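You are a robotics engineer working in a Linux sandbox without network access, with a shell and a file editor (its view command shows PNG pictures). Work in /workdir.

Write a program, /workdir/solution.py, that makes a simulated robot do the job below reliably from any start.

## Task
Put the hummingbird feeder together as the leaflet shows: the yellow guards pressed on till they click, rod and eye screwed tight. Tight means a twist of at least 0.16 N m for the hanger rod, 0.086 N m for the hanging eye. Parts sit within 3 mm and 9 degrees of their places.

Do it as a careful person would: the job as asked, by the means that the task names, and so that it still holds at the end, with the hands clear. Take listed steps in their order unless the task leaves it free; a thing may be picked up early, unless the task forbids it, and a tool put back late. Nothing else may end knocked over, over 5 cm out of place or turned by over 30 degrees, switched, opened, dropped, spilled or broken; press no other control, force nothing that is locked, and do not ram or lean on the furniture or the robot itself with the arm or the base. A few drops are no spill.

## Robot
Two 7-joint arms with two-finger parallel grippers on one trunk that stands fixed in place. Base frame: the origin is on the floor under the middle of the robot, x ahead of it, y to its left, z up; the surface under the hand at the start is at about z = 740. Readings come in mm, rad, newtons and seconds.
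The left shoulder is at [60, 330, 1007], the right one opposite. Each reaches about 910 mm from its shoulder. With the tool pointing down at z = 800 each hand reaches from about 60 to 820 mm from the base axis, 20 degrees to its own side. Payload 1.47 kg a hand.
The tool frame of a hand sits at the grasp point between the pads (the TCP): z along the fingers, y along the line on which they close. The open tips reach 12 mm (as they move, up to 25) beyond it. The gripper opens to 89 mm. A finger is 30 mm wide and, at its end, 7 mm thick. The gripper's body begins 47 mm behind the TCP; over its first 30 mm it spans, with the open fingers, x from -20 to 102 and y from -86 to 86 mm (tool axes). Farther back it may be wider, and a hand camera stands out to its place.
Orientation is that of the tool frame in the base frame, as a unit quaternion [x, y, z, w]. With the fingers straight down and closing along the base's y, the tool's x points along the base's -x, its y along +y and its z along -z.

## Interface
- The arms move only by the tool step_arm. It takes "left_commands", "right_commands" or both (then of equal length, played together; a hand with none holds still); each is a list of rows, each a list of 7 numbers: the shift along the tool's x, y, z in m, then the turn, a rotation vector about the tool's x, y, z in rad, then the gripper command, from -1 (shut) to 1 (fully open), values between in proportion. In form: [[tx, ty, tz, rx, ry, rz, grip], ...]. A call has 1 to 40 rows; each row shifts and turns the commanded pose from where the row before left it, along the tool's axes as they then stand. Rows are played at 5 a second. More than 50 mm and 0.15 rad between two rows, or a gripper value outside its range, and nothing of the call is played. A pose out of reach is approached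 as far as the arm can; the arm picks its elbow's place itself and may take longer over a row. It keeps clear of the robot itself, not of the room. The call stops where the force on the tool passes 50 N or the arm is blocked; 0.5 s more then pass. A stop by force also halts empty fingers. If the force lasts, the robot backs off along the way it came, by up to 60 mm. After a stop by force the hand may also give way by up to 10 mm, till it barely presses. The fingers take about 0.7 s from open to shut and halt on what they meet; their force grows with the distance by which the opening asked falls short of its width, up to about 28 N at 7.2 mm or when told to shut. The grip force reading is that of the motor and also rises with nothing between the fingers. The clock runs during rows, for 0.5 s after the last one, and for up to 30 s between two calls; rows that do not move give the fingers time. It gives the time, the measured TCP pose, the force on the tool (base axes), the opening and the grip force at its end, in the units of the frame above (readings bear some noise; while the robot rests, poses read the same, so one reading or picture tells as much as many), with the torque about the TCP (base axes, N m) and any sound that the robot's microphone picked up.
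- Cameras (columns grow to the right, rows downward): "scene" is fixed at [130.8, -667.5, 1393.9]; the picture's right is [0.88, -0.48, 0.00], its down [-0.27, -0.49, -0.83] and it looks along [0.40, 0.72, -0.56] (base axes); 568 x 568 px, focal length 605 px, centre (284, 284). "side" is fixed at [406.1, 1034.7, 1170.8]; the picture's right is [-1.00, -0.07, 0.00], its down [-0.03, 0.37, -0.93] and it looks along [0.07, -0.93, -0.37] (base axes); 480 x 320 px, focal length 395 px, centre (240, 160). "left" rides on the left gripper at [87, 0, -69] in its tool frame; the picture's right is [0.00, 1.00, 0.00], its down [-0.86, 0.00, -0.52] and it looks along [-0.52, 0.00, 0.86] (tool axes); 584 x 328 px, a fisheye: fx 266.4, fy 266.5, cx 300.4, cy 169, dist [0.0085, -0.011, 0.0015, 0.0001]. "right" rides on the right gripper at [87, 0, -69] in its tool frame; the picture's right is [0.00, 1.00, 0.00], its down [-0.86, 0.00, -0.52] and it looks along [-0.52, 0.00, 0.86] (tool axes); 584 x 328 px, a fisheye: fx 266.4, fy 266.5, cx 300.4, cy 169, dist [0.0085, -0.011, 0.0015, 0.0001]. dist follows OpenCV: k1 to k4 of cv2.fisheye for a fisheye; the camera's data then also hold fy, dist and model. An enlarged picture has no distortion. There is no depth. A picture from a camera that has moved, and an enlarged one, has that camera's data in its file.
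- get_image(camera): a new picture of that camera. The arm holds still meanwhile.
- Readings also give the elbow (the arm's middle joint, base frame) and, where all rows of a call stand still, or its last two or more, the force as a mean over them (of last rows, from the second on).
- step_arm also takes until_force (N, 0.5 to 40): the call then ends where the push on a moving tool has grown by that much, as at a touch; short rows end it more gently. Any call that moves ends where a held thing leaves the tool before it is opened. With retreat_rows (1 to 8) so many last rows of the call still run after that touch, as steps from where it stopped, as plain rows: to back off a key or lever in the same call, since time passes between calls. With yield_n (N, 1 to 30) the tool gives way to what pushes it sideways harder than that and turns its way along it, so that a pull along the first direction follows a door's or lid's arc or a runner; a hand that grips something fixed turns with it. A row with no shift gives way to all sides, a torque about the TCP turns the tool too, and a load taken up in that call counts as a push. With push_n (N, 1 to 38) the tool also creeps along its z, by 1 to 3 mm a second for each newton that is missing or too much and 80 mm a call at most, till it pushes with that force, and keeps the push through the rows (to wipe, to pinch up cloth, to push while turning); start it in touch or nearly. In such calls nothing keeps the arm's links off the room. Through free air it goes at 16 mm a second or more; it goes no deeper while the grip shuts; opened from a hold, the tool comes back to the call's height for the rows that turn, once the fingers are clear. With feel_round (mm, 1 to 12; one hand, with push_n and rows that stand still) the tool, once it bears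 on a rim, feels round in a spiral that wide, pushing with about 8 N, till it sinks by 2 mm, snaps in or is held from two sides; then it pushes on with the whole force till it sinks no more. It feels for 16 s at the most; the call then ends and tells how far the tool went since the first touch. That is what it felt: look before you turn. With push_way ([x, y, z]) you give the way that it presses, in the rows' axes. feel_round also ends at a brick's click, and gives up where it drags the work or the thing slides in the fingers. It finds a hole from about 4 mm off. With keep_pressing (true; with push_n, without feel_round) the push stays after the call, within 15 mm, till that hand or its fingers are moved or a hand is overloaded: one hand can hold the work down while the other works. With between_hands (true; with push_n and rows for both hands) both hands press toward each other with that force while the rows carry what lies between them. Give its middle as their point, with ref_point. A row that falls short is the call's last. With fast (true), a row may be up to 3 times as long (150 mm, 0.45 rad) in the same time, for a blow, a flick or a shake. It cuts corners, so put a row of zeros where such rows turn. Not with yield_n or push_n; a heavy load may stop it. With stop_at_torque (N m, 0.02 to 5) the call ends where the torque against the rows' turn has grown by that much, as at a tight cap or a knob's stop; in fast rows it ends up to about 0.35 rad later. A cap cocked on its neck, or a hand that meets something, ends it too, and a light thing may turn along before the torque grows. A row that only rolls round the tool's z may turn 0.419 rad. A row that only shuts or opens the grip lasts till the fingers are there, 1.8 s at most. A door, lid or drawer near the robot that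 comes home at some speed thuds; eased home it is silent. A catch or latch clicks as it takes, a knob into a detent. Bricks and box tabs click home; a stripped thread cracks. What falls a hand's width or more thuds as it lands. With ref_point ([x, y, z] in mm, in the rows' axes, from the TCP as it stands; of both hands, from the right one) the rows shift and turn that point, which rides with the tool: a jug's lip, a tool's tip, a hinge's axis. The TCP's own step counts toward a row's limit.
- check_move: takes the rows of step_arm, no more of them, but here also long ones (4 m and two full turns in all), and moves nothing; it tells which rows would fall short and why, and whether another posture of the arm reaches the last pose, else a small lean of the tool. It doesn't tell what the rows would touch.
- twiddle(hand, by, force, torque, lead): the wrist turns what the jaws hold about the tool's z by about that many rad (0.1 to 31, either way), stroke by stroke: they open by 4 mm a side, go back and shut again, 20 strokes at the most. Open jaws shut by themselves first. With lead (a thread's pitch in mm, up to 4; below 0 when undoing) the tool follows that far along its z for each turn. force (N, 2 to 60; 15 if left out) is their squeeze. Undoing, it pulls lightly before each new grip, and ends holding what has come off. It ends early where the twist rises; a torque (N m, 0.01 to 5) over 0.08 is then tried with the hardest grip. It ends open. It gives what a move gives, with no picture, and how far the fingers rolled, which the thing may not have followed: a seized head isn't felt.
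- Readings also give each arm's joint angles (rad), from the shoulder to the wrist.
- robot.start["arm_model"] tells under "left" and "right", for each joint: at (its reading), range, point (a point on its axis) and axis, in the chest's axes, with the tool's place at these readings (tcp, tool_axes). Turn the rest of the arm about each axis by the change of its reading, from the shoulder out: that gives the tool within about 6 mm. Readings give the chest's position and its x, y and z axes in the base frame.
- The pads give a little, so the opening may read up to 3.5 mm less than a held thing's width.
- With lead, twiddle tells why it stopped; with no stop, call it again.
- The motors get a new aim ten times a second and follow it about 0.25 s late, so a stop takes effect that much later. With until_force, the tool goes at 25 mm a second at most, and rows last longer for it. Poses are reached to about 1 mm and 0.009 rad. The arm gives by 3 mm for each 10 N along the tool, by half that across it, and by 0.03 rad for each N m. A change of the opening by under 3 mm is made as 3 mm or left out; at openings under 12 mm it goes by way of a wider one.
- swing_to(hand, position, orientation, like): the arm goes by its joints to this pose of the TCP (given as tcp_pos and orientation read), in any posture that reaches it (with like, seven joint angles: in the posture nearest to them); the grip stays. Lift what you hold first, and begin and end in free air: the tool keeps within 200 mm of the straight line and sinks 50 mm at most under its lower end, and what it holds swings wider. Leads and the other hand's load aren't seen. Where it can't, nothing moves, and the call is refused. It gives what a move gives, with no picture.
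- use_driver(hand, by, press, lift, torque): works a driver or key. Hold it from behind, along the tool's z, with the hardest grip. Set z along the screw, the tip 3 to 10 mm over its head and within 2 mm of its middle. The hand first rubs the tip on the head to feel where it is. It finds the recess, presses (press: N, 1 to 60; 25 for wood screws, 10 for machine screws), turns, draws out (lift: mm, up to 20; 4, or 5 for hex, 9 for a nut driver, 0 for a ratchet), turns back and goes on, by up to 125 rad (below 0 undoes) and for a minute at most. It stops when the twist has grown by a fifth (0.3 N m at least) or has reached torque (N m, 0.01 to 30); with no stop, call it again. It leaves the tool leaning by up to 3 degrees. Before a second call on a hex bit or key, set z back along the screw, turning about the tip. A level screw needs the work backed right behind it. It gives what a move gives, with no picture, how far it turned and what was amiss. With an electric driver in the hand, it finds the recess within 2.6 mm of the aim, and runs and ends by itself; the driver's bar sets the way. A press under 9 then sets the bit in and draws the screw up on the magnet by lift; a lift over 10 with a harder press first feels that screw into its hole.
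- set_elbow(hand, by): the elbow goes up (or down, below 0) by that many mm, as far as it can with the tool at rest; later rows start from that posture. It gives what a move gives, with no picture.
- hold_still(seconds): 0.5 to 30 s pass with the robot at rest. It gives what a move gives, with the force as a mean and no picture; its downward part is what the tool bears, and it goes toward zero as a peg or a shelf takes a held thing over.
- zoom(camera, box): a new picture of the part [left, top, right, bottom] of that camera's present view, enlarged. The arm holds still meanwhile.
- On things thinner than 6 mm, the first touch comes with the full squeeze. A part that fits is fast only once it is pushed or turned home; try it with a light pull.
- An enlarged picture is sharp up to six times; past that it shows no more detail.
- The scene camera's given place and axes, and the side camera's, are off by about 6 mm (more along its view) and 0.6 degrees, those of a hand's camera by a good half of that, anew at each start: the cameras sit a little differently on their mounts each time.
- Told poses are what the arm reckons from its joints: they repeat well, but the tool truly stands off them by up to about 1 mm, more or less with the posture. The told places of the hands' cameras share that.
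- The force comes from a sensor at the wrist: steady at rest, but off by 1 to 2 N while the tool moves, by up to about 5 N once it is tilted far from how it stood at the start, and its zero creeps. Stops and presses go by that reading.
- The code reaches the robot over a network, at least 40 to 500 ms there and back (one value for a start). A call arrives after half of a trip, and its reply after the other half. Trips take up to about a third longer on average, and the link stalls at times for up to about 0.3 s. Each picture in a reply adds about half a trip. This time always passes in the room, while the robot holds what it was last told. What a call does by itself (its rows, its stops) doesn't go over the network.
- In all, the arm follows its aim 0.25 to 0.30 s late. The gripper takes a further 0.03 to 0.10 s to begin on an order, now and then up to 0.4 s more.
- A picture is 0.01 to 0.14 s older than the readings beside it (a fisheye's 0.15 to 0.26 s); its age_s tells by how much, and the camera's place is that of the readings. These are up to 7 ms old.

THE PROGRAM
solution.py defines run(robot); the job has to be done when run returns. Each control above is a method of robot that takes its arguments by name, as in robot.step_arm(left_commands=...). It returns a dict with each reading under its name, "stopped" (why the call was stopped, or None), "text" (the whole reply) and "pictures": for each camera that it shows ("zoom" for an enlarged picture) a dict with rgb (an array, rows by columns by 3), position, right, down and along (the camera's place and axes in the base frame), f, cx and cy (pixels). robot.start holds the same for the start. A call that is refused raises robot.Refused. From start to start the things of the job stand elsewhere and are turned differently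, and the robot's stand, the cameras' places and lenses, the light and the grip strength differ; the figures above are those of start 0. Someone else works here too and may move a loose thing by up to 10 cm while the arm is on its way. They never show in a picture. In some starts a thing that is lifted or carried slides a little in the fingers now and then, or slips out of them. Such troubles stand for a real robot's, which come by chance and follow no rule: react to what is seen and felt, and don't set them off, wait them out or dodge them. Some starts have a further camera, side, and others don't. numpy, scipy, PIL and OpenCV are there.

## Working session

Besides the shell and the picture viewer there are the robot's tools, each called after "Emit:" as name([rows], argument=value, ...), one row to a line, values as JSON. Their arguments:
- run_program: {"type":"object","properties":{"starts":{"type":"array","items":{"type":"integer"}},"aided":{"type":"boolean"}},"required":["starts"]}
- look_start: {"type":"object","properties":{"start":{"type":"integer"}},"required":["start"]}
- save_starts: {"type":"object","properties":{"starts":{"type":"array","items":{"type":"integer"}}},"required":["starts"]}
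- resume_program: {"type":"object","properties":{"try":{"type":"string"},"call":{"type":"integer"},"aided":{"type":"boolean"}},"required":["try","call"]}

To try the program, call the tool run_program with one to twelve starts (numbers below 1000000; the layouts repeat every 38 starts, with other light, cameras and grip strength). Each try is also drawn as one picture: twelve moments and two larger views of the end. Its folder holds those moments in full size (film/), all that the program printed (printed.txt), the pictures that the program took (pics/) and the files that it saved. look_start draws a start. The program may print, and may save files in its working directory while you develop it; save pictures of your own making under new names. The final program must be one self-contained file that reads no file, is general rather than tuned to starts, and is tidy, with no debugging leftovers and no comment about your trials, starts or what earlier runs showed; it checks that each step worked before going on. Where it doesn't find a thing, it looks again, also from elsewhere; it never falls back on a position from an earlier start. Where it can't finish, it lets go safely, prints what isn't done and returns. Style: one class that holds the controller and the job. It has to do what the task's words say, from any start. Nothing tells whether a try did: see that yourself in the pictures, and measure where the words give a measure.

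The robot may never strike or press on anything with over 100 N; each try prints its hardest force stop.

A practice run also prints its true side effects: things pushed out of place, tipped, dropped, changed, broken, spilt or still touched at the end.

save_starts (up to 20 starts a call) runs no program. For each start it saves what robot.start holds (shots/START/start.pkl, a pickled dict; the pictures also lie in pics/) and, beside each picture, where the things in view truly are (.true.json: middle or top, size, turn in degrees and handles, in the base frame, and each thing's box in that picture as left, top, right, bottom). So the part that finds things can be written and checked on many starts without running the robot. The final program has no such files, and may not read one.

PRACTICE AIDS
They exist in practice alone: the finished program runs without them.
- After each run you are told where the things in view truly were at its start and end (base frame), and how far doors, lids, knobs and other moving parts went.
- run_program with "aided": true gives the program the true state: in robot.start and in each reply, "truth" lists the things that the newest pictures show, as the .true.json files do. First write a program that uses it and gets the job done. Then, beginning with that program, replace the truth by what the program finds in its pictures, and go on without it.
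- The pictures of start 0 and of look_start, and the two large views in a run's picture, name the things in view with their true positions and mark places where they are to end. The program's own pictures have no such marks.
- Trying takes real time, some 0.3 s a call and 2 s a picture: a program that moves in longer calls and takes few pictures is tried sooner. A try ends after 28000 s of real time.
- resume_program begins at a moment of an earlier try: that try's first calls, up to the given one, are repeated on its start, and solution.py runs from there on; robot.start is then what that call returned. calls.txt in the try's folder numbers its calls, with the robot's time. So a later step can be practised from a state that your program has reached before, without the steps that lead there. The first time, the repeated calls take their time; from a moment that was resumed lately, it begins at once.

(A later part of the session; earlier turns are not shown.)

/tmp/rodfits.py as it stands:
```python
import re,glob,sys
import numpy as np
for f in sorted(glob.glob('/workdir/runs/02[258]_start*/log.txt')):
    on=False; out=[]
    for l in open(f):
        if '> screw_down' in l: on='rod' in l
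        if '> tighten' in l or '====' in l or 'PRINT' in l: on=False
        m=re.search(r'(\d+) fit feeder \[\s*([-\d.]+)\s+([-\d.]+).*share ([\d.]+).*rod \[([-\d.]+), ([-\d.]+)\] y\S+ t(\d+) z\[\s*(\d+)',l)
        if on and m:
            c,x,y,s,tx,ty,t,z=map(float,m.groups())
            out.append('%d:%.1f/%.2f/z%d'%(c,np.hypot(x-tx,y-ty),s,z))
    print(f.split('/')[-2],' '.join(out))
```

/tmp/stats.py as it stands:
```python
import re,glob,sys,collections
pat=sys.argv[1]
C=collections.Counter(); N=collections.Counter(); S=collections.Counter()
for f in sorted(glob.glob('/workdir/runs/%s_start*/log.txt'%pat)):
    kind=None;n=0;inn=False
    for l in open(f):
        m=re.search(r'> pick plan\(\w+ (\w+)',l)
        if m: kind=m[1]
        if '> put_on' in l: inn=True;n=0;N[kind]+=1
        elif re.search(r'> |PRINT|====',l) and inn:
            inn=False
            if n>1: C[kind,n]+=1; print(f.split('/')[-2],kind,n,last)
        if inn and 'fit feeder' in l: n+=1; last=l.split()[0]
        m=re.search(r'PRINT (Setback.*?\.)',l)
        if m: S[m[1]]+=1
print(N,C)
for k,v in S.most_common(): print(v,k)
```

Emit:
run_program(starts=[304,305,309,310,313,314,326,327,329,331,337,340], aided=true)

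```text
start 304: the program ran to its end; ended at 1548 s after 873 calls; force stops 0; side effects: none; picture: runs/029_start304/film.png
truly, at the start (base frame, mm): feeder basin middle [615.0, 76.0, 780.0], turned 96.0 degrees; feeder cover middle [636.0, 305.0, 758.0], turned 159.0 degrees; port flower middle [520.0, -67.0, 751.0], turned -20.0 degrees; feeder perch middle [467.0, 519.0, 753.0], turned 20.0 degrees; port flower middle [647.0, -190.0, 751.0], turned -33.0 degrees; feeder perch middle [460.0, 151.0, 753.0], turned -132.0 degrees; port flower middle [745.0, 6.0, 751.0], turned -46.0 degrees; feeder perch middle [460.0, 349.0, 753.0], turned -88.0 degrees; port flower middle [667.0, -330.0, 751.0], turned -156.0 degrees; feeder perch middle [598.0, 468.0, 753.0], turned 142.0 degrees; ant moat middle [455.0, -222.0, 758.0], turned -100.0 degrees; bee guard middle [783.0, 145.0, 753.0], turned 19.0 degrees; bee guard middle [435.0, 10.0, 753.0], turned -48.0 degrees; bee guard middle [654.0, -71.0, 753.0], turned 92.0 degrees; bee guard middle [767.0, -188.0, 753.0], turned 157.0 degrees; hanger rod middle [530.0, -210.0, 810.0], turned 0.0 degrees
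truly, at the end (base frame, mm): feeder basin middle [557.0, -39.0, 780.0], turned 62.0 degrees; feeder cover middle [556.0, -39.0, 794.0], turned 111.0 degrees; port flower middle [572.0, -82.0, 791.0], turned -69.0 degrees; feeder perch middle [588.0, -124.0, 794.0], turned -70.0 degrees; port flower middle [599.0, -23.0, 791.0], turned -9.0 degrees; feeder perch middle [524.0, 46.0, 794.0], turned 111.0 degrees; port flower middle [540.0, 5.0, 791.0], turned -69.0 degrees; feeder perch middle [641.0, -7.0, 794.0], turned 20.0 degrees; port flower middle [512.0, -55.0, 791.0], turned -129.0 degrees; feeder perch middle [471.0, -71.0, 794.0], turned -159.0 degrees; ant moat middle [557.0, -39.0, 909.0], turned -116.0 degrees; bee guard middle [539.0, 5.0, 804.0], turned -39.0 degrees; bee guard middle [512.0, -56.0, 804.0], turned -177.0 degrees; bee guard middle [573.0, -83.0, 804.0], turned 53.0 degrees; bee guard middle [600.0, -22.0, 804.0], turned -173.0 degrees; hanger rod middle [557.0, -39.0, 866.0], turned 100.0 degrees
[869] The feeder is put together.

start 305: the program ran to its end; ended at 1583 s after 971 calls; force stops 0; side effects: none; picture: runs/029_start305/film.png
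truly, at the start (base frame, mm): feeder basin middle [652.0, 23.0, 780.0], turned -91.0 degrees; feeder cover middle [668.0, 253.0, 758.0], turned -35.0 degrees; port flower middle [803.0, -192.0, 751.0], turned -142.0 degrees; feeder perch middle [453.0, 429.0, 753.0], turned -158.0 degrees; port flower middle [411.0, -192.0, 751.0], turned 118.0 degrees; feeder perch middle [473.0, 310.0, 753.0], turned -143.0 degrees; port flower middle [625.0, -113.0, 751.0], turned 12.0 degrees; feeder perch middle [560.0, 426.0, 753.0], turned 97.0 degrees; port flower middle [642.0, -316.0, 751.0], turned 154.0 degrees; feeder perch middle [478.0, -39.0, 753.0], turned -156.0 degrees; ant moat middle [453.0, 46.0, 758.0], turned -161.0 degrees; bee guard middle [467.0, -254.0, 753.0], turned 57.0 degrees; bee guard middle [530.0, -308.0, 753.0], turned -156.0 degrees; bee guard middle [569.0, -265.0, 753.0], turned -50.0 degrees; bee guard middle [682.0, -431.0, 748.0], turned 170.0 degrees; hanger rod middle [524.0, -266.0, 810.0], turned -1.0 degrees
truly, at the end (base frame, mm): feeder basin middle [489.0, 123.0, 780.0], turned -109.0 degrees; feeder cover middle [489.0, 122.0, 794.0], turned -65.0 degrees; port flower middle [469.0, 164.0, 791.0], turned 175.0 degrees; feeder perch middle [571.0, 160.0, 794.0], turned 25.0 degrees; port flower middle [508.0, 80.0, 791.0], turned 114.0 degrees; feeder perch middle [406.0, 85.0, 794.0], turned -157.0 degrees; port flower middle [531.0, 142.0, 791.0], turned -6.0 degrees; feeder perch middle [527.0, 40.0, 794.0], turned -65.0 degrees; port flower middle [447.0, 103.0, 791.0], turned 175.0 degrees; feeder perch middle [451.0, 205.0, 794.0], turned 115.0 degrees; ant moat middle [489.0, 122.0, 909.0], turned -172.0 degrees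; bee guard middle [509.0, 79.0, 804.0], turned -128.0 degrees; bee guard middle [532.0, 142.0, 804.0], turned -58.0 degrees; bee guard middle [446.0, 103.0, 804.0], turned -28.0 degrees; bee guard middle [469.0, 165.0, 804.0], turned 13.0 degrees; hanger rod middle [489.0, 123.0, 867.0], turned 104.0 degrees
[230] Setback: the flower slipped out of the fingers.
[446] Setback: the right arm does not reach its goal.
[967] The feeder is put together.

start 309: the program ran to its end; ended at 1437 s after 916 calls; force stops 0; side effects: none; picture: runs/029_start309/film.png
truly, at the start (base frame, mm): feeder basin middle [737.0, -135.0, 780.0], turned 178.0 degrees; feeder cover middle [691.0, 115.0, 758.0], turned -12.0 degrees; port flower middle [427.0, -156.0, 751.0], turned -52.0 degrees; feeder perch middle [541.0, 293.0, 753.0], turned 141.0 degrees; port flower middle [427.0, -233.0, 751.0], turned 36.0 degrees; feeder perch middle [469.0, 291.0, 753.0], turned -147.0 degrees; port flower middle [506.0, -212.0, 751.0], turned -69.0 degrees; feeder perch middle [600.0, -59.0, 753.0], turned -134.0 degrees; port flower middle [601.0, -524.0, 751.0], turned 11.0 degrees; feeder perch middle [564.0, -281.0, 753.0], turned 168.0 degrees; ant moat middle [790.0, -497.0, 758.0], turned -171.0 degrees; bee guard middle [411.0, -21.0, 753.0], turned 20.0 degrees; bee guard middle [705.0, -569.0, 748.0], turned 178.0 degrees; bee guard middle [584.0, -396.0, 753.0], turned 166.0 degrees; bee guard middle [649.0, -476.0, 753.0], turned -18.0 degrees; hanger rod middle [530.0, -410.0, 810.0], turned 0.0 degrees
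truly, at the end (base frame, mm): feeder basin middle [501.0, 66.0, 780.0], turned -131.0 degrees; feeder cover middle [501.0, 66.0, 794.0], turned -64.0 degrees; port flower middle [481.0, 109.0, 791.0], turned -4.0 degrees; feeder perch middle [583.0, 106.0, 794.0], turned 26.0 degrees; port flower middle [521.0, 25.0, 791.0], turned -5.0 degrees; feeder perch middle [462.0, 149.0, 794.0], turned 115.0 degrees; port flower middle [543.0, 87.0, 791.0], turned -64.0 degrees; feeder perch middle [540.0, -15.0, 794.0], turned -64.0 degrees; port flower middle [459.0, 46.0, 791.0], turned 56.0 degrees; feeder perch middle [419.0, 28.0, 794.0], turned -155.0 degrees; ant moat middle [501.0, 66.0, 909.0], turned -78.0 degrees; bee guard middle [481.0, 109.0, 804.0], turned 106.0 degrees; bee guard middle [543.0, 87.0, 804.0], turned -44.0 degrees; bee guard middle [521.0, 24.0, 804.0], turned 41.0 degrees; bee guard middle [459.0, 46.0, 804.0], turned -26.0 degrees; hanger rod middle [501.0, 66.0, 866.0], turned 132.0 degrees
[311] Setback: the fingers did not close on the guard.
[911] The feeder is put together.

start 310: the program ran to its end; ended at 1400 s after 900 calls; force stops 0; side effects: none; picture: runs/029_start310/film.png
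truly, at the start (base frame, mm): feeder basin middle [605.0, 80.0, 780.0], turned -90.0 degrees; feeder cover middle [628.0, 382.0, 758.0], turned 154.0 degrees; port flower middle [725.0, -133.0, 751.0], turned -55.0 degrees; feeder perch middle [443.0, 159.0, 753.0], turned 44.0 degrees; port flower middle [624.0, -230.0, 751.0], turned 167.0 degrees; feeder perch middle [424.0, 346.0, 753.0], turned -1.0 degrees; port flower middle [503.0, -261.0, 751.0], turned -116.0 degrees; feeder perch middle [362.0, 196.0, 753.0], turned 62.0 degrees; port flower middle [542.0, -70.0, 751.0], turned -36.0 degrees; feeder perch middle [443.0, 524.0, 753.0], turned 28.0 degrees; ant moat middle [413.0, 80.0, 758.0], turned -174.0 degrees; bee guard middle [399.0, -183.0, 753.0], turned 168.0 degrees; bee guard middle [739.0, -22.0, 753.0], turned -115.0 degrees; bee guard middle [361.0, -37.0, 753.0], turned 53.0 degrees; bee guard middle [388.0, 27.0, 753.0], turned 85.0 degrees; hanger rod middle [480.0, -210.0, 810.0], turned 0.0 degrees
truly, at the end (base frame, mm): feeder basin middle [548.0, 0.0, 780.0], turned -94.0 degrees; feeder cover middle [547.0, 0.0, 794.0], turned 122.0 degrees; port flower middle [523.0, 39.0, 791.0], turned -178.0 degrees; feeder perch middle [625.0, 47.0, 794.0], turned 30.0 degrees; port flower middle [572.0, -40.0, 791.0], turned 122.0 degrees; feeder perch middle [595.0, -78.0, 794.0], turned -59.0 degrees; port flower middle [507.0, -25.0, 791.0], turned 1.0 degrees; feeder perch middle [500.0, 77.0, 794.0], turned 122.0 degrees; port flower middle [587.0, 24.0, 791.0], turned -59.0 degrees; feeder perch middle [470.0, -48.0, 794.0], turned -148.0 degrees; ant moat middle [548.0, 0.0, 909.0], turned 163.0 degrees; bee guard middle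 [587.0, 24.0, 804.0], turned 139.0 degrees; bee guard middle [507.0, -25.0, 804.0], turned -158.0 degrees; bee guard middle [572.0, -40.0, 804.0], turned -35.0 degrees; bee guard middle [522.0, 40.0, 804.0], turned 147.0 degrees; hanger rod middle [548.0, 0.0, 866.0], turned 79.0 degrees
[118] Setback: the fingers did not close on the basin.
[181] Setback: the flower sits badly in the fingers.
[896] The feeder is put together.

start 313: the program ran to its end; ended at 1784 s after 940 calls; force stops 0; side effects: none; picture: runs/029_start313/film.png
truly, at the start (base frame, mm): feeder basin middle [568.0, -110.0, 780.0], turned 91.0 degrees; feeder cover middle [597.0, 175.0, 758.0], turned -146.0 degrees; port flower middle [581.0, -325.0, 751.0], turned -16.0 degrees; feeder perch middle [361.0, 382.0, 750.0], turned 9.0 degrees; port flower middle [341.0, -302.0, 751.0], turned 53.0 degrees; feeder perch middle [320.0, -15.0, 753.0], turned 178.0 degrees; port flower middle [415.0, -216.0, 751.0], turned -74.0 degrees; feeder perch middle [413.0, -93.0, 753.0], turned -36.0 degrees; port flower middle [402.0, -445.0, 751.0], turned -125.0 degrees; feeder perch middle [318.0, 187.0, 753.0], turned -157.0 degrees; ant moat middle [681.0, -318.0, 758.0], turned -67.0 degrees; bee guard middle [685.0, -115.0, 753.0], turned 7.0 degrees; bee guard middle [396.0, -318.0, 753.0], turned -62.0 degrees; bee guard middle [532.0, -427.0, 753.0], turned 150.0 degrees; bee guard middle [569.0, -272.0, 753.0], turned -155.0 degrees; hanger rod middle [430.0, -360.0, 810.0], turned 0.0 degrees
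truly, at the end (base frame, mm): feeder basin middle [552.0, 4.0, 780.0], turned 69.0 degrees; feeder cover middle [552.0, 4.0, 794.0], turned -161.0 degrees; port flower middle [537.0, 48.0, 791.0], turned -71.0 degrees; feeder perch middle [638.0, 33.0, 794.0], turned 18.0 degrees; port flower middle [568.0, -40.0, 791.0], turned -11.0 degrees; feeder perch middle [466.0, -26.0, 794.0], turned -161.0 degrees; port flower middle [596.0, 19.0, 791.0], turned -71.0 degrees; feeder perch middle [582.0, -82.0, 794.0], turned -71.0 degrees; port flower middle [508.0, -11.0, 791.0], turned -131.0 degrees; feeder perch middle [522.0, 90.0, 794.0], turned 109.0 degrees; ant moat middle [552.0, 4.0, 909.0], turned -103.0 degrees; bee guard middle [508.0, -12.0, 804.0], turned -62.0 degrees; bee guard middle [596.0, 19.0, 804.0], turned -132.0 degrees; bee guard middle [536.0, 48.0, 804.0], turned 55.0 degrees; bee guard middle [567.0, -41.0, 804.0], turned 135.0 degrees; hanger rod middle [552.0, 4.0, 866.0], turned 113.0 degrees
[217] Setback: the flower slipped out of the fingers.
[394] Setback: the guard slipped out of the fingers.
[935] The feeder is put together.

start 314: the program ran to its end; ended at 1334 s after 834 calls; force stops 0; side effects: none; picture: runs/029_start314/film.png
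truly, at the start (base frame, mm): feeder basin middle [605.0, -20.0, 780.0], turned -90.0 degrees; feeder cover middle [674.0, 214.0, 758.0], turned -178.0 degrees; port flower middle [646.0, -441.0, 751.0], turned -117.0 degrees; feeder perch middle [362.0, 99.0, 753.0], turned 179.0 degrees; port flower middle [570.0, -272.0, 751.0], turned -84.0 degrees; feeder perch middle [370.0, 261.0, 753.0], turned -61.0 degrees; port flower middle [407.0, -279.0, 751.0], turned 179.0 degrees; feeder perch middle [417.0, 183.0, 753.0], turned -1.0 degrees; port flower middle [480.0, -263.0, 751.0], turned -84.0 degrees; feeder perch middle [436.0, 28.0, 753.0], turned -161.0 degrees; ant moat middle [475.0, -413.0, 758.0], turned 81.0 degrees; bee guard middle [739.0, -153.0, 753.0], turned 100.0 degrees; bee guard middle [722.0, -324.0, 753.0], turned -56.0 degrees; bee guard middle [434.0, -50.0, 753.0], turned 115.0 degrees; bee guard middle [375.0, -235.0, 753.0], turned -132.0 degrees; hanger rod middle [480.0, -310.0, 810.0], turned 0.0 degrees
truly, at the end (base frame, mm): feeder basin middle [548.0, 8.0, 780.0], turned -107.0 degrees; feeder cover middle [547.0, 7.0, 794.0], turned 113.0 degrees; port flower middle [504.0, -10.0, 791.0], turned -69.0 degrees; feeder perch middle [512.0, 91.0, 794.0], turned 113.0 degrees; port flower middle [590.0, 25.0, 791.0], turned -67.0 degrees; feeder perch middle [582.0, -77.0, 794.0], turned -68.0 degrees; port flower middle [565.0, -35.0, 791.0], turned 113.0 degrees; feeder perch middle [631.0, 42.0, 794.0], turned 22.0 degrees; port flower middle [529.0, 50.0, 791.0], turned 172.0 degrees; feeder perch middle [463.0, -27.0, 794.0], turned -157.0 degrees; ant moat middle [548.0, 8.0, 909.0], turned 95.0 degrees; bee guard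 middle [504.0, -11.0, 804.0], turned 33.0 degrees; bee guard middle [529.0, 51.0, 804.0], turned 178.0 degrees; bee guard middle [565.0, -36.0, 804.0], turned 17.0 degrees; bee guard middle [591.0, 26.0, 804.0], turned -140.0 degrees; hanger rod middle [548.0, 8.0, 866.0], turned 99.0 degrees
[830] The feeder is put together.

start 326: the program ran to its end; ended at 1345 s after 851 calls; force stops 0; side effects: none; picture: runs/029_start326/film.png
truly, at the start (base frame, mm): feeder basin middle [616.0, 123.0, 780.0], turned 50.0 degrees; feeder cover middle [611.0, 369.0, 758.0], turned 10.0 degrees; port flower middle [431.0, -13.0, 751.0], turned 94.0 degrees; feeder perch middle [403.0, 462.0, 753.0], turned -22.0 degrees; port flower middle [743.0, -52.0, 751.0], turned 46.0 degrees; feeder perch middle [376.0, 353.0, 753.0], turned 24.0 degrees; port flower middle [539.0, -316.0, 751.0], turned -31.0 degrees; feeder perch middle [457.0, 326.0, 753.0], turned -167.0 degrees; port flower middle [754.0, -216.0, 751.0], turned 104.0 degrees; feeder perch middle [415.0, 89.0, 753.0], turned -166.0 degrees; ant moat middle [653.0, -135.0, 758.0], turned -25.0 degrees; bee guard middle [716.0, -302.0, 753.0], turned -128.0 degrees; bee guard middle [474.0, -307.0, 753.0], turned 142.0 degrees; bee guard middle [491.0, -61.0, 753.0], turned -35.0 degrees; bee guard middle [514.0, -185.0, 753.0], turned -18.0 degrees; hanger rod middle [475.0, -205.0, 810.0], turned 0.0 degrees
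truly, at the end (base frame, mm): feeder basin middle [564.0, 5.0, 780.0], turned 30.0 degrees; feeder cover middle [564.0, 4.0, 794.0], turned -58.0 degrees; port flower middle [539.0, 44.0, 791.0], turned 63.0 degrees; feeder perch middle [612.0, -72.0, 794.0], turned -58.0 degrees; port flower middle [589.0, -35.0, 791.0], turned 2.0 degrees; feeder perch middle [487.0, -44.0, 794.0], turned -148.0 degrees; port flower middle [524.0, -20.0, 791.0], turned 3.0 degrees; feeder perch middle [640.0, 54.0, 794.0], turned 33.0 degrees; port flower middle [603.0, 30.0, 791.0], turned 2.0 degrees; feeder perch middle [515.0, 81.0, 794.0], turned 122.0 degrees; ant moat middle [564.0, 5.0, 909.0], turned 35.0 degrees; bee guard middle [603.0, 30.0, 804.0], turned -156.0 degrees; bee guard middle [538.0, 44.0, 804.0], turned 84.0 degrees; bee guard middle [589.0, -35.0, 804.0], turned -113.0 degrees; bee guard middle [524.0, -21.0, 804.0], turned -57.0 degrees; hanger rod middle [564.0, 5.0, 866.0], turned 82.0 degrees
[847] The feeder is put together.

start 327: the program ran to its end; ended at 1661 s after 985 calls; force stops 0; side effects: none; picture: runs/029_start327/film.png
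truly, at the start (base frame, mm): feeder basin middle [705.0, 30.0, 780.0], turned -90.0 degrees; feeder cover middle [735.0, 342.0, 758.0], turned -7.0 degrees; port flower middle [853.0, -291.0, 751.0], turned -109.0 degrees; feeder perch middle [547.0, 479.0, 752.0], turned 10.0 degrees; port flower middle [760.0, -419.0, 749.0], turned 95.0 degrees; feeder perch middle [637.0, 175.0, 753.0], turned -106.0 degrees; port flower middle [667.0, -347.0, 751.0], turned 100.0 degrees; feeder perch middle [476.0, 98.0, 753.0], turned 4.0 degrees; port flower middle [844.0, 6.0, 751.0], turned 108.0 degrees; feeder perch middle [467.0, 37.0, 753.0], turned 88.0 degrees; ant moat middle [639.0, -262.0, 758.0], turned -72.0 degrees; bee guard middle [577.0, -367.0, 753.0], turned -118.0 degrees; bee guard middle [748.0, -355.0, 753.0], turned 177.0 degrees; bee guard middle [550.0, 20.0, 753.0], turned 94.0 degrees; bee guard middle [535.0, -77.0, 753.0], turned -175.0 degrees; hanger rod middle [580.0, -260.0, 810.0], turned 0.0 degrees
truly, at the end (base frame, mm): feeder basin middle [542.0, 54.0, 780.0], turned -171.0 degrees; feeder cover middle [542.0, 53.0, 794.0], turned -67.0 degrees; port flower middle [585.0, 72.0, 791.0], turned -127.0 degrees; feeder perch middle [459.0, 17.0, 794.0], turned -157.0 degrees; port flower middle [499.0, 35.0, 791.0], turned 115.0 degrees; feeder perch middle [506.0, 137.0, 794.0], turned 113.0 degrees; port flower middle [560.0, 11.0, 791.0], turned 53.0 degrees; feeder perch middle [625.0, 89.0, 794.0], turned 23.0 degrees; port flower middle [524.0, 96.0, 791.0], turned 113.0 degrees; feeder perch middle [578.0, -30.0, 794.0], turned -67.0 degrees; ant moat middle [542.0, 54.0, 909.0], turned -58.0 degrees; bee guard middle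 [585.0, 72.0, 804.0], turned -94.0 degrees; bee guard middle [561.0, 10.0, 804.0], turned 140.0 degrees; bee guard middle [523.0, 97.0, 804.0], turned 74.0 degrees; bee guard middle [499.0, 35.0, 804.0], turned -61.0 degrees; hanger rod middle [542.0, 54.0, 866.0], turned 102.0 degrees
[181] Setback: something is in the way of the basin.
[577] Setback: the perch has been moved.
[981] The feeder is put together.

start 329: the program ran to its end; ended at 1717 s after 854 calls; force stops 0; side effects: none; picture: runs/029_start329/film.png
truly, at the start (base frame, mm): feeder basin middle [547.0, -63.0, 780.0], turned -90.0 degrees; feeder cover middle [567.0, 199.0, 758.0], turned 123.0 degrees; port flower middle [563.0, -427.0, 751.0], turned -122.0 degrees; feeder perch middle [345.0, 314.0, 753.0], turned -4.0 degrees; port flower middle [672.0, -106.0, 751.0], turned -115.0 degrees; feeder perch middle [399.0, -119.0, 753.0], turned -104.0 degrees; port flower middle [694.0, -329.0, 751.0], turned -7.0 degrees; feeder perch middle [417.0, 385.0, 751.0], turned -13.0 degrees; port flower middle [659.0, -402.0, 751.0], turned 135.0 degrees; feeder perch middle [306.0, 245.0, 753.0], turned -46.0 degrees; ant moat middle [342.0, -34.0, 758.0], turned -133.0 degrees; bee guard middle [511.0, -322.0, 753.0], turned -121.0 degrees; bee guard middle [427.0, -275.0, 753.0], turned -44.0 degrees; bee guard middle [669.0, -57.0, 753.0], turned 161.0 degrees; bee guard middle [481.0, -284.0, 753.0], turned -141.0 degrees; hanger rod middle [423.0, -353.0, 810.0], turned 0.0 degrees
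truly, at the end (base frame, mm): feeder basin middle [556.0, 9.0, 780.0], turned -96.0 degrees; feeder cover middle [555.0, 9.0, 794.0], turned 124.0 degrees; port flower middle [517.0, -17.0, 791.0], turned -55.0 degrees; feeder perch middle [607.0, -66.0, 794.0], turned -56.0 degrees; port flower middle [529.0, 48.0, 791.0], turned 124.0 degrees; feeder perch middle [480.0, -42.0, 794.0], turned -146.0 degrees; port flower middle [594.0, 35.0, 791.0], turned 4.0 degrees; feeder perch middle [504.0, 84.0, 794.0], turned 125.0 degrees; port flower middle [582.0, -29.0, 791.0], turned -177.0 degrees; feeder perch middle [631.0, 60.0, 794.0], turned 34.0 degrees; ant moat middle [556.0, 8.0, 909.0], turned -167.0 degrees; bee guard middle [529.0, 48.0, 804.0], turned -177.0 degrees; bee guard middle [582.0, -30.0, 804.0], turned -130.0 degrees; bee guard middle [517.0, -18.0, 804.0], turned 45.0 degrees; bee guard middle [594.0, 35.0, 804.0], turned -76.0 degrees; hanger rod middle [556.0, 9.0, 866.0], turned 115.0 degrees
[198] Setback: the fingers did not close on the flower.
[461] Setback: the perch slipped out of the fingers.
[850] The feeder is put together.

start 331: the program ran to its end; ended at 1767 s after 999 calls; force stops 0; side effects: none; picture: runs/029_start331/film.png
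truly, at the start (base frame, mm): feeder basin middle [629.0, 44.0, 780.0], turned 14.0 degrees; feeder cover middle [658.0, 266.0, 758.0], turned 2.0 degrees; port flower middle [530.0, -281.0, 751.0], turned 75.0 degrees; feeder perch middle [544.0, 502.0, 753.0], turned 123.0 degrees; port flower middle [454.0, -251.0, 751.0], turned -36.0 degrees; feeder perch middle [439.0, 107.0, 753.0], turned -19.0 degrees; port flower middle [636.0, -319.0, 751.0], turned 3.0 degrees; feeder perch middle [599.0, 433.0, 753.0], turned 74.0 degrees; port flower middle [638.0, -239.0, 751.0], turned -48.0 degrees; feeder perch middle [488.0, 431.0, 753.0], turned 21.0 degrees; ant moat middle [768.0, -312.0, 758.0], turned 90.0 degrees; bee guard middle [437.0, 14.0, 753.0], turned -128.0 degrees; bee guard middle [507.0, 169.0, 753.0], turned 134.0 degrees; bee guard middle [781.0, 70.0, 753.0], turned 113.0 degrees; bee guard middle [773.0, -133.0, 753.0], turned 57.0 degrees; hanger rod middle [522.0, -213.0, 810.0], turned 0.0 degrees
truly, at the end (base frame, mm): feeder basin middle [561.0, -21.0, 780.0], turned 28.0 degrees; feeder cover middle [561.0, -21.0, 794.0], turned -74.0 degrees; port flower middle [573.0, -66.0, 791.0], turned -14.0 degrees; feeder perch middle [586.0, -108.0, 794.0], turned -75.0 degrees; port flower middle [605.0, -8.0, 791.0], turned 107.0 degrees; feeder perch middle [648.0, 5.0, 794.0], turned 16.0 degrees; port flower middle [516.0, -34.0, 791.0], turned 46.0 degrees; feeder perch middle [534.0, 67.0, 794.0], turned 105.0 degrees; port flower middle [547.0, 24.0, 791.0], turned -74.0 degrees; feeder perch middle [473.0, -47.0, 794.0], turned -163.0 degrees; ant moat middle [561.0, -21.0, 909.0], turned 63.0 degrees; bee guard middle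 [515.0, -34.0, 804.0], turned 68.0 degrees; bee guard middle [547.0, 24.0, 804.0], turned 91.0 degrees; bee guard middle [606.0, -7.0, 804.0], turned 85.0 degrees; bee guard middle [574.0, -66.0, 804.0], turned 40.0 degrees; hanger rod middle [561.0, -21.0, 866.0], turned 95.0 degrees
[124] Setback: the cover slipped out of the fingers.
[323] Setback: the guard sits badly in the fingers.
[486] Setback: the perch sits badly in the fingers.
[513] Setback: the perch sits badly in the fingers.
[995] The feeder is put together.

start 337: the program ran to its end; ended at 1383 s after 904 calls; force stops 0; side effects: none; picture: runs/029_start337/film.png
truly, at the start (base frame, mm): feeder basin middle [688.0, -28.0, 780.0], turned 82.0 degrees; feeder cover middle [676.0, 229.0, 758.0], turned 113.0 degrees; port flower middle [691.0, -530.0, 751.0], turned 149.0 degrees; feeder perch middle [494.0, 307.0, 753.0], turned 76.0 degrees; port flower middle [632.0, -362.0, 751.0], turned -18.0 degrees; feeder perch middle [461.0, 157.0, 753.0], turned -146.0 degrees; port flower middle [610.0, -234.0, 751.0], turned 21.0 degrees; feeder perch middle [483.0, 36.0, 753.0], turned -160.0 degrees; port flower middle [641.0, -474.0, 751.0], turned -176.0 degrees; feeder perch middle [437.0, -141.0, 753.0], turned -75.0 degrees; ant moat middle [426.0, -260.0, 758.0], turned -170.0 degrees; bee guard middle [556.0, -324.0, 753.0], turned -6.0 degrees; bee guard middle [486.0, -235.0, 753.0], turned 173.0 degrees; bee guard middle [530.0, -360.0, 753.0], turned 133.0 degrees; bee guard middle [769.0, -301.0, 753.0], turned -53.0 degrees; hanger rod middle [533.0, -402.0, 810.0], turned 0.0 degrees
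truly, at the end (base frame, mm): feeder basin middle [555.0, 8.0, 780.0], turned 69.0 degrees; feeder cover middle [554.0, 8.0, 794.0], turned 28.0 degrees; port flower middle [513.0, -13.0, 791.0], turned 178.0 degrees; feeder perch middle [596.0, -72.0, 794.0], turned -62.0 degrees; port flower middle [595.0, 30.0, 791.0], turned -2.0 degrees; feeder perch middle [512.0, 88.0, 794.0], turned 119.0 degrees; port flower middle [533.0, 49.0, 791.0], turned -2.0 degrees; feeder perch middle [635.0, 51.0, 794.0], turned 28.0 degrees; port flower middle [576.0, -33.0, 791.0], turned 178.0 degrees; feeder perch middle [474.0, -34.0, 794.0], turned -153.0 degrees; ant moat middle [555.0, 8.0, 909.0], turned 179.0 degrees; bee guard middle [596.0, 30.0, 804.0], turned -38.0 degrees; bee guard middle [513.0, -14.0, 804.0], turned 171.0 degrees; bee guard middle [533.0, 50.0, 804.0], turned 87.0 degrees; bee guard middle [576.0, -33.0, 804.0], turned 94.0 degrees; hanger rod middle [555.0, 8.0, 867.0], turned 108.0 degrees
[387] Setback: the guard slipped out of the fingers.
[510] Setback: the perch slipped out of the fingers.
[900] The feeder is put together.

start 340: the program ran to its end; ended at 1022 s after 581 calls; force stops 0; side effects: none; picture: runs/029_start340/film.png
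truly, at the start (base frame, mm): feeder basin middle [645.0, 27.0, 780.0], turned -90.0 degrees; feeder cover middle [682.0, 322.0, 758.0], turned 71.0 degrees; port flower middle [610.0, -202.0, 751.0], turned 47.0 degrees; feeder perch middle [488.0, 476.0, 752.0], turned 146.0 degrees; port flower middle [799.0, -48.0, 751.0], turned 62.0 degrees; feeder perch middle [411.0, 370.0, 753.0], turned 84.0 degrees; port flower middle [408.0, -160.0, 751.0], turned 50.0 degrees; feeder perch middle [480.0, 384.0, 753.0], turned 86.0 degrees; port flower middle [663.0, -340.0, 751.0], turned 170.0 degrees; feeder perch middle [443.0, 63.0, 753.0], turned 54.0 degrees; ant moat middle [515.0, -22.0, 758.0], turned -135.0 degrees; bee guard middle [488.0, 129.0, 753.0], turned 34.0 degrees; bee guard middle [601.0, -350.0, 753.0], turned 167.0 degrees; bee guard middle [794.0, -337.0, 753.0], turned 31.0 degrees; bee guard middle [571.0, -99.0, 753.0], turned -93.0 degrees; hanger rod middle [519.0, -262.0, 810.0], turned 0.0 degrees
truly, at the end (base frame, mm): feeder basin middle [541.0, 11.0, 780.0], turned -94.0 degrees; feeder cover middle [541.0, 12.0, 794.0], turned 45.0 degrees; port flower middle [575.0, -22.0, 791.0], turned 15.0 degrees; feeder perch middle [476.0, -52.0, 794.0], turned -136.0 degrees; port flower middle [509.0, 45.0, 791.0], turned -45.0 degrees; feeder perch middle [607.0, 76.0, 794.0], turned 45.0 degrees; port flower middle [575.0, 45.0, 791.0], turned 75.0 degrees; feeder perch middle [477.0, 77.0, 794.0], turned 134.0 degrees; port flower middle [508.0, -21.0, 791.0], turned -166.0 degrees; feeder perch middle [443.0, 63.0, 753.0], turned 54.0 degrees; ant moat middle [511.0, 251.0, 758.0], turned -130.0 degrees; bee guard middle [508.0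, 46.0, 804.0], turned 49.0 degrees; bee guard middle [575.0, 45.0, 804.0], turned -148.0 degrees; bee guard middle [574.0, -21.0, 804.0], turned 156.0 degrees; bee guard middle [508.0, -21.0, 804.0], turned 12.0 degrees; hanger rod middle [519.0, -262.0, 810.0], turned 0.0 degrees
[497] Setback: the perch cannot be reached.
[507] Setback: the perch cannot be reached.
[518] Setback: the perch cannot be reached.
[526] Setback: the perch cannot be reached.
[534] Setback: the perch cannot be reached.
[543] Setback: the perch cannot be reached.
[552] Setback: the perch cannot be reached.
[561] Setback: the perch cannot be reached.
[570] Setback: the perch cannot be reached.
[579] Setback: the perch cannot be reached.
[579] Not done: perch 4, the rod, the moat, the eye, the last check.
```

```bash
cd /workdir; grep -nE "^ ==== step (6|7|8|9|20)|> (shift|make_room|pick)|identify.*perch \[4[34]" runs/029_start340/log.txt | cut -c1-210 | head -50; python3 /tmp/stats.py 029 | head -20; sed -i 's/02\[258\]/029/' /tmp/rodfits.py; python3 /tmp/rodfits.py | cut -c1-200
```

```text
19:   19 identify ['perch', 'eye'] True -> perch [436.44  42.78  -0.  ] yaw 55 lean 0 q 0.56 perch [443.0, 63.0] y54.0 t0 z[ 0. 15.]
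96: ==== step 6 look_round () call 82 cpu 32 real 239
112:   99 identify ['perch', 'eye'] True -> perch [434.85  52.32   0.  ] yaw 55 lean 0 q 0.65 perch [443.0, 63.0] y54.0 t0 z[ 0. 15.]
128: ==== step 7 place_basin () call 113 cpu 45 real 316
129: > shift moat@[515. -22.  -0.]
130:  > pick plan(left moat cost 5.1 yaw -15 pitch 0 h0 -> [511. 250.  29.] yaw -10 pitch 0)
148: > shift basin@[645.  26.   0.] .
149:  > pick plan(left basin cost 2.2 yaw -30 pitch 0 h0 -> [540.  10.  65.] yaw -34 pitch 0)
164: ==== step 8 add ('cover', 1) call 140 cpu 56 real 402
167: > pick plan(left cover cost 2.7 yaw -4 pitch -0 h0 -> [540.  10.  68.] yaw -30 pitch -0)
190: ==== step 9 add ('flower', 1) call 162 cpu 58 real 460
191: > pick plan(right flower cost 3.3 yaw 21 pitch -0 h0 -> [506. -23.  66.] yaw 45 pitch -0)
221: > pick plan(right flower cost 3.6 yaw 16 pitch -0 h0 -> [573. -22.  66.] yaw -15 pitch 0)
245: > pick plan(right flower cost 4.0 yaw 21 pitch -0 h0 -> [573.  44.  66.] yaw 45 pitch -0)
271: > shift flower@[799. -47.   0.]
272:  > pick plan(right flower cost 15.5 yaw 34 pitch 42 h0 -> [ 591. -196.   30.] yaw -31 pitch 42)
288: > pick plan(right flower cost 4.3 yaw 26 pitch 0 h0 -> [506.  44.  66.] yaw -15 pitch 0)
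318: > pick plan(left guard cost 2.9 yaw -60 pitch -0 h0 -> [507.  45.  77.] yaw -45 pitch 0)
359: > pick plan(right guard cost 4.4 yaw -75 pitch -0 h0 -> [506. -22.  77.] yaw 29 pitch -0)
398: > shift guard@[ 794. -337.    0.]
399:  > pick plan(right guard cost 9.1 yaw -150 pitch -15 h0 -> [ 485. -167.   31.] yaw 21 pitch -15)
417: > pick plan(right guard cost 3.2 yaw 15 pitch -0 h0 -> [573. -22.  77.] yaw -30 pitch 0)
454: > pick plan(right guard cost 3.8 yaw -0 pitch 0 h0 -> [574.  45.  77.] yaw 45 pitch -0)
491: > shift perch@[410. 356.   0.]
492:  > pick plan(left perch cost 5.5 yaw 88 pitch -0 h0 -> [623. 290.  29.] yaw -50 pitch 0)
507: > pick plan(left perch cost 4.3 yaw -50 pitch 0 h0 -> [600.  70.  67.] yaw 45 pitch -0)
530: > pick plan(left perch cost 4.4 yaw -94 pitch 0 h0 -> [482.  71.  67.] yaw -45 pitch 0)
553: > shift perch@[500. 467.  -0.]
554:  > pick plan(left perch cost 6.2 yaw -34 pitch 0 h0 -> [642. 289.  31.] yaw 40 pitch -3)
568: > pick plan(left perch cost 5.3 yaw 38 pitch 0 h0 -> [481. -47.  67.] yaw 44 pitch -0)
591: ==== step 20 add ('perch', 4) call 483 cpu 82 real 1720
606:   497 identify ['perch', 'eye'] True -> perch [435.27  52.42   0.  ] yaw 54 lean 0 q 0.66 perch [443.0, 63.0] y54.0 t0 z[ 0. 15.]
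607: > shift perch@[435.  52.   0.]
608:  > make_room perch@[435.  52.   0.]
624: > shift perch@[435.  52.   0.]
625:  > make_room perch@[435.  52.   0.]
642: > shift perch@[435.  52.   0.]
643:  > make_room perch@[435.  52.   0.]
657: > shift perch@[435.  52.   0.]
658:  > make_room perch@[435.  52.   0.]
672: > shift perch@[435.  52.   0.]
673:  > make_room perch@[435.  52.   0.]
688: > shift perch@[435.  52.   0.]
689:  > make_room perch@[435.  52.   0.]
704: > shift perch@[435.  52.   0.]
705:  > make_room perch@[435.  52.   0.]
720: > shift perch@[435.  52.   0.]
721:  > make_room perch@[435.  52.   0.]
736: > shift perch@[435.  52.   0.]
737:  > make_room perch@[435.  52.   0.]
029_start305 cover 2 175
029_start305 rod 2 622
029_start305 moat 3 795
029_start309 cover 2 141
029_start309 perch 2 452
029_start309 rod 2 524
029_start309 moat 2 733
029_start310 moat 2 704
029_start313 rod 2 574
029_start313 moat 2 747
029_start326 cover 2 161
029_start327 cover 2 233
029_start327 moat 2 807
029_start331 rod 2 619
029_start331 moat 4 801
029_start331 eye 2 850
029_start337 cover 2 156
029_start337 moat 2 719
Counter({'flower': 51, 'guard': 50, 'perch': 50, 'cover': 13, 'rod': 11, 'moat': 11, 'eye': 11}) Counter({('cover', 2): 5, ('moat', 2): 5, ('rod', 2): 4, ('moat', 3): 1, ('perch', 2): 1, ('moat', 4): 1, ('eye', 2): 1})
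10 Setback: the perch cannot be reached.
029_start304 536:1.3/0.73/z63 549:0.4/0.70/z62 560:1.0/0.72/z61 571:0.6/0.71/z60 580:1.3/0.69/z59 593:0.7/0.74/z58 604:0.6/0.72/z57 617:0.7/0.72/z56
029_start305 632:1.4/0.67/z63 645:0.8/0.66/z62 654:0.2/0.66/z61 667:1.1/0.65/z60 676:0.0/0.63/z59 685:1.1/0.67/z58 696:0.9/0.66/z57 709:0.3/0.55/z56
029_start309 540:1.0/0.71/z63 551:1.3/0.77/z62 562:1.0/0.68/z61 573:1.3/0.70/z60 582:1.6/0.70/z59 595:1.8/0.68/z58 606:1.2/0.68/z57 619:1.6/0.67/z56
029_start310 545:0.7/0.72/z63 556:0.9/0.74/z62 569:0.6/0.69/z61 580:0.4/0.71/z60 593:0.8/0.65/z59 602:0.6/0.67/z58 615:0.6/0.66/z57 625:0.3/0.64/z56
029_start313 588:1.2/0.76/z63 601:1.1/0.78/z62 612:0.9/0.77/z61 625:1.2/0.79/z60 634:0.6/0.77/z59 647:1.4/0.79/z58 657:1.2/0.82/z57 670:0.7/0.79/z57
029_start314 501:0.2/0.68/z63 510:0.6/0.68/z62 523:0.4/0.69/z61 534:0.5/0.68/z60 547:0.2/0.68/z59 558:0.4/0.69/z58 571:0.3/0.68/z57 580:0.4/0.67/z56
029_start326 520:0.6/0.77/z63 533:0.7/0.76/z62 544:0.3/0.77/z61 555:0.3/0.78/z60 565:0.7/0.77/z59 578:0.2/0.76/z58 587:0.6/0.77/z57 600:0.0/0.77/z56
029_start327 651:0.5/0.59/z63 663:0.5/0.62/z62 674:0.6/0.60/z61 687:1.0/0.62/z60 696:0.8/0.61/z59 707:1.3/0.63/z58 720:0.3/0.59/z57 732:0.5/0.42/z56
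029_start329 535:0.9/0.73/z63 544:0.8/0.72/z62 555:0.7/0.77/z61 566:0.8/0.74/z60 579:0.6/0.72/z59 589:0.7/0.76/z58 600:0.4/0.74/z57 611:0.8/0.72/z56
029_start331 631:1.0/0.69/z63 640:1.0/0.71/z62 651:1.1/0.72/z61 661:0.8/0.70/z60 672:0.6/0.73/z59 685:0.9/0.70/z58 696:1.2/0.70/z57 709:0.5/0.71/z56
029_start337 570:0.4/0.73/z63 583:0.6/0.72/z62 596:0.1/0.74/z61 605:0.4/0.72/z60 616:0.9/0.74/z59 625:0.5/0.75/z58 638:0.3/0.75/z57 648:0.5/0.74/z56
029_start340 
```

```bash
cd /workdir; sed -n 128,147p runs/029_start340/log.txt | cut -c1-170; grep -h "slipped out" -B1 runs/02[0-9]_start*/log.txt | grep -v PRINT | grep -v '^--' | cut -c1-95 | sed 's/ e \[.*//' | tr '\n' ';' | cut -c1-2500
```

```text
 ==== step 7 place_basin () call 113 cpu 45 real 316
 > shift moat@[515. -22.  -0.]
  > pick plan(left moat cost 5.1 yaw -15 pitch 0 h0 -> [511. 250.  29.] yaw -10 pitch 0)
   114 L t201 n1  [431.1 111.  231.7] e [-0.5  0.4  0.1] y0 q40/-3/61 r331 F [-0.   0.1  0.1] Mz 0.0 w 61.9 
   115 L t204 n9  [514.1 -21.9  98.9] e [-0.5  0.2  0.1] y-15 q40/-3/22 r334 F [-0.1 -0.3  0.2] Mz 0.0 w 61.9 
   > scan left
    117 identify ['perch', 'eye'] False -> perch [359.73 -27.6   -4.96] yaw -1 lean 9 q 0.48 
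   118 fit moat [515.11 -23.03  -0.01] d [ 0.47 -0.95 -0.  ] yaw -0.1 (-0.1) lean 0.0 share 0.86 moat [515.0, -22.0] y-135.0 t0 z[ 0. 24.]
   118 fit moat [515.11 -23.03  -0.01] d [-0.  0. -0.] yaw -0.2 (-0.0) lean 0.0 share 0.87 moat [515.0, -22.0] y-135.0 t0 z[ 0. 24.]
   118 fit moat [515.11 -23.01  23.99] d [-0.    0.02 -0.  ] yaw -0.2 (-0.0) lean 180.0 share 0.75 moat [515.0, -22.0] y-135.0 t0 z[ 0. 24.]
   119 L t209 n5  [514.6 -22.3  50.4] e [-0.5  0.7 -0.1] y-15 q40/-2/22 r346 F [-0.3  0.   0.4] Mz 0.01 w 61.9 
   120 L t211 n5 {'until_force': 5.0} [514.5 -22.4  28.5] e [-0.6  0.6 -0.3] y-15 q40/-2/22 r347 F [-0.6  0.   0.5] Mz 0.01 w 61.9 
   121 L t213 n1  [514.6 -22.4  28.8] e [-0.5  0.6  0. ] y-15 q40/-2/22 r350 F [-0.6  0.   0.5] Mz 0.01 w 50.0 
   122 L t214 n3  [514.3 -22.1  48.4] e [-0.8  0.9 -0.4] y-15 q40/-2/22 r352 F [-0.2 -0.1  0.1] Mz 0.0 w 50.0 
  > set_down left . inf
   123 L t217 n12  [510.6 251.1  44.1] e [-0.7  0.8  0.3] y-10 q19/-9/-3 r357 F [-0.2  0.   0.2] Mz 0.0 w 50.0 
   124 L t219 n7 {'until_force': 4.0} [511.  250.9  28.8] e [-0.3  0.6 12. ] y-10 q19/-9/-3 r360 F [-0.3  0.   0.9] Mz 0.01 w 50.0 stopped in row 6 (left hand): the force
   125 L t221 n1  [511.  250.9  28.8] e [-0.3  0.6  0. ] y-10 q19/-9/-3 r362 F [-0.2 -0.2  0.6] Mz 0.0 w 61.9 
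   126 L t223 n8  [510.6 250.6 136. ] e [-0.7  0.3 -0.1] y-10 q19/-9/-1 r365 F [-0.4 -0.2  0.4] Mz 0.0 w 61.9 
   127 identify ['moat'] True -> moat [511.54 250.64  -0.  ] yaw 0 lean 0 q 0.91 moat [511.0, 251.0] y-130.0 t0 z[ 0. 24.]
  245 R t360 n3  [ 625.2 -115.2   45.3];  518 L t770 n24  [482.5 374.1  69.5];   723 R t1155 n16  [ 445.6 -128.8   45.7];  746 R t1199 n3  [ 429.1 -136.9   67.4];  311 R t474 n3  [ 425.8 -274.5   48.3];  289 R t404 n14  [539.2 -65.  106.9];  456 L t668 n25  [474.1 258.   57.1];  163 L t264 n4  [639.6 220.2  52.6];    228 R t384 n14  [ 406.7 -445.4  102.9];   124 L t230 n5  [379.8 141.4  41.5];    807 R t1508 n24  [ 365.6 -392.   165. ];  148 L t203 n10  [631.3 219.3  84.5];   196 R t382 n27  [ 523.2 -317.2   50.7];  151 L t227 n11  [632.6 128.5 106.1];  688 R t1094 n21  [ 610.8 -132.   244.3];  128 L t175 n9  [644.6  93.6 114.3];   134 R t193 n4  [541.6  -4.4  78.8];  519 L t713 n3  [472.7 339.5  47. ];  230 R t343 n11  [502.8  -8.2 105.6];  217 R t399 n12  [565.8 -94.2  93.9];  394 R t702 n19  [ 529.9 -392.6  104.5];   461 L t865 n6  [437.7 185.8  43.8];  124 L t207 n9  [644.5  93.1 115.6];   387 R t533 n13  [ 585.3 -203.6   46.8];  510 L t707 n23  [538.7 141.4 104.6];
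```

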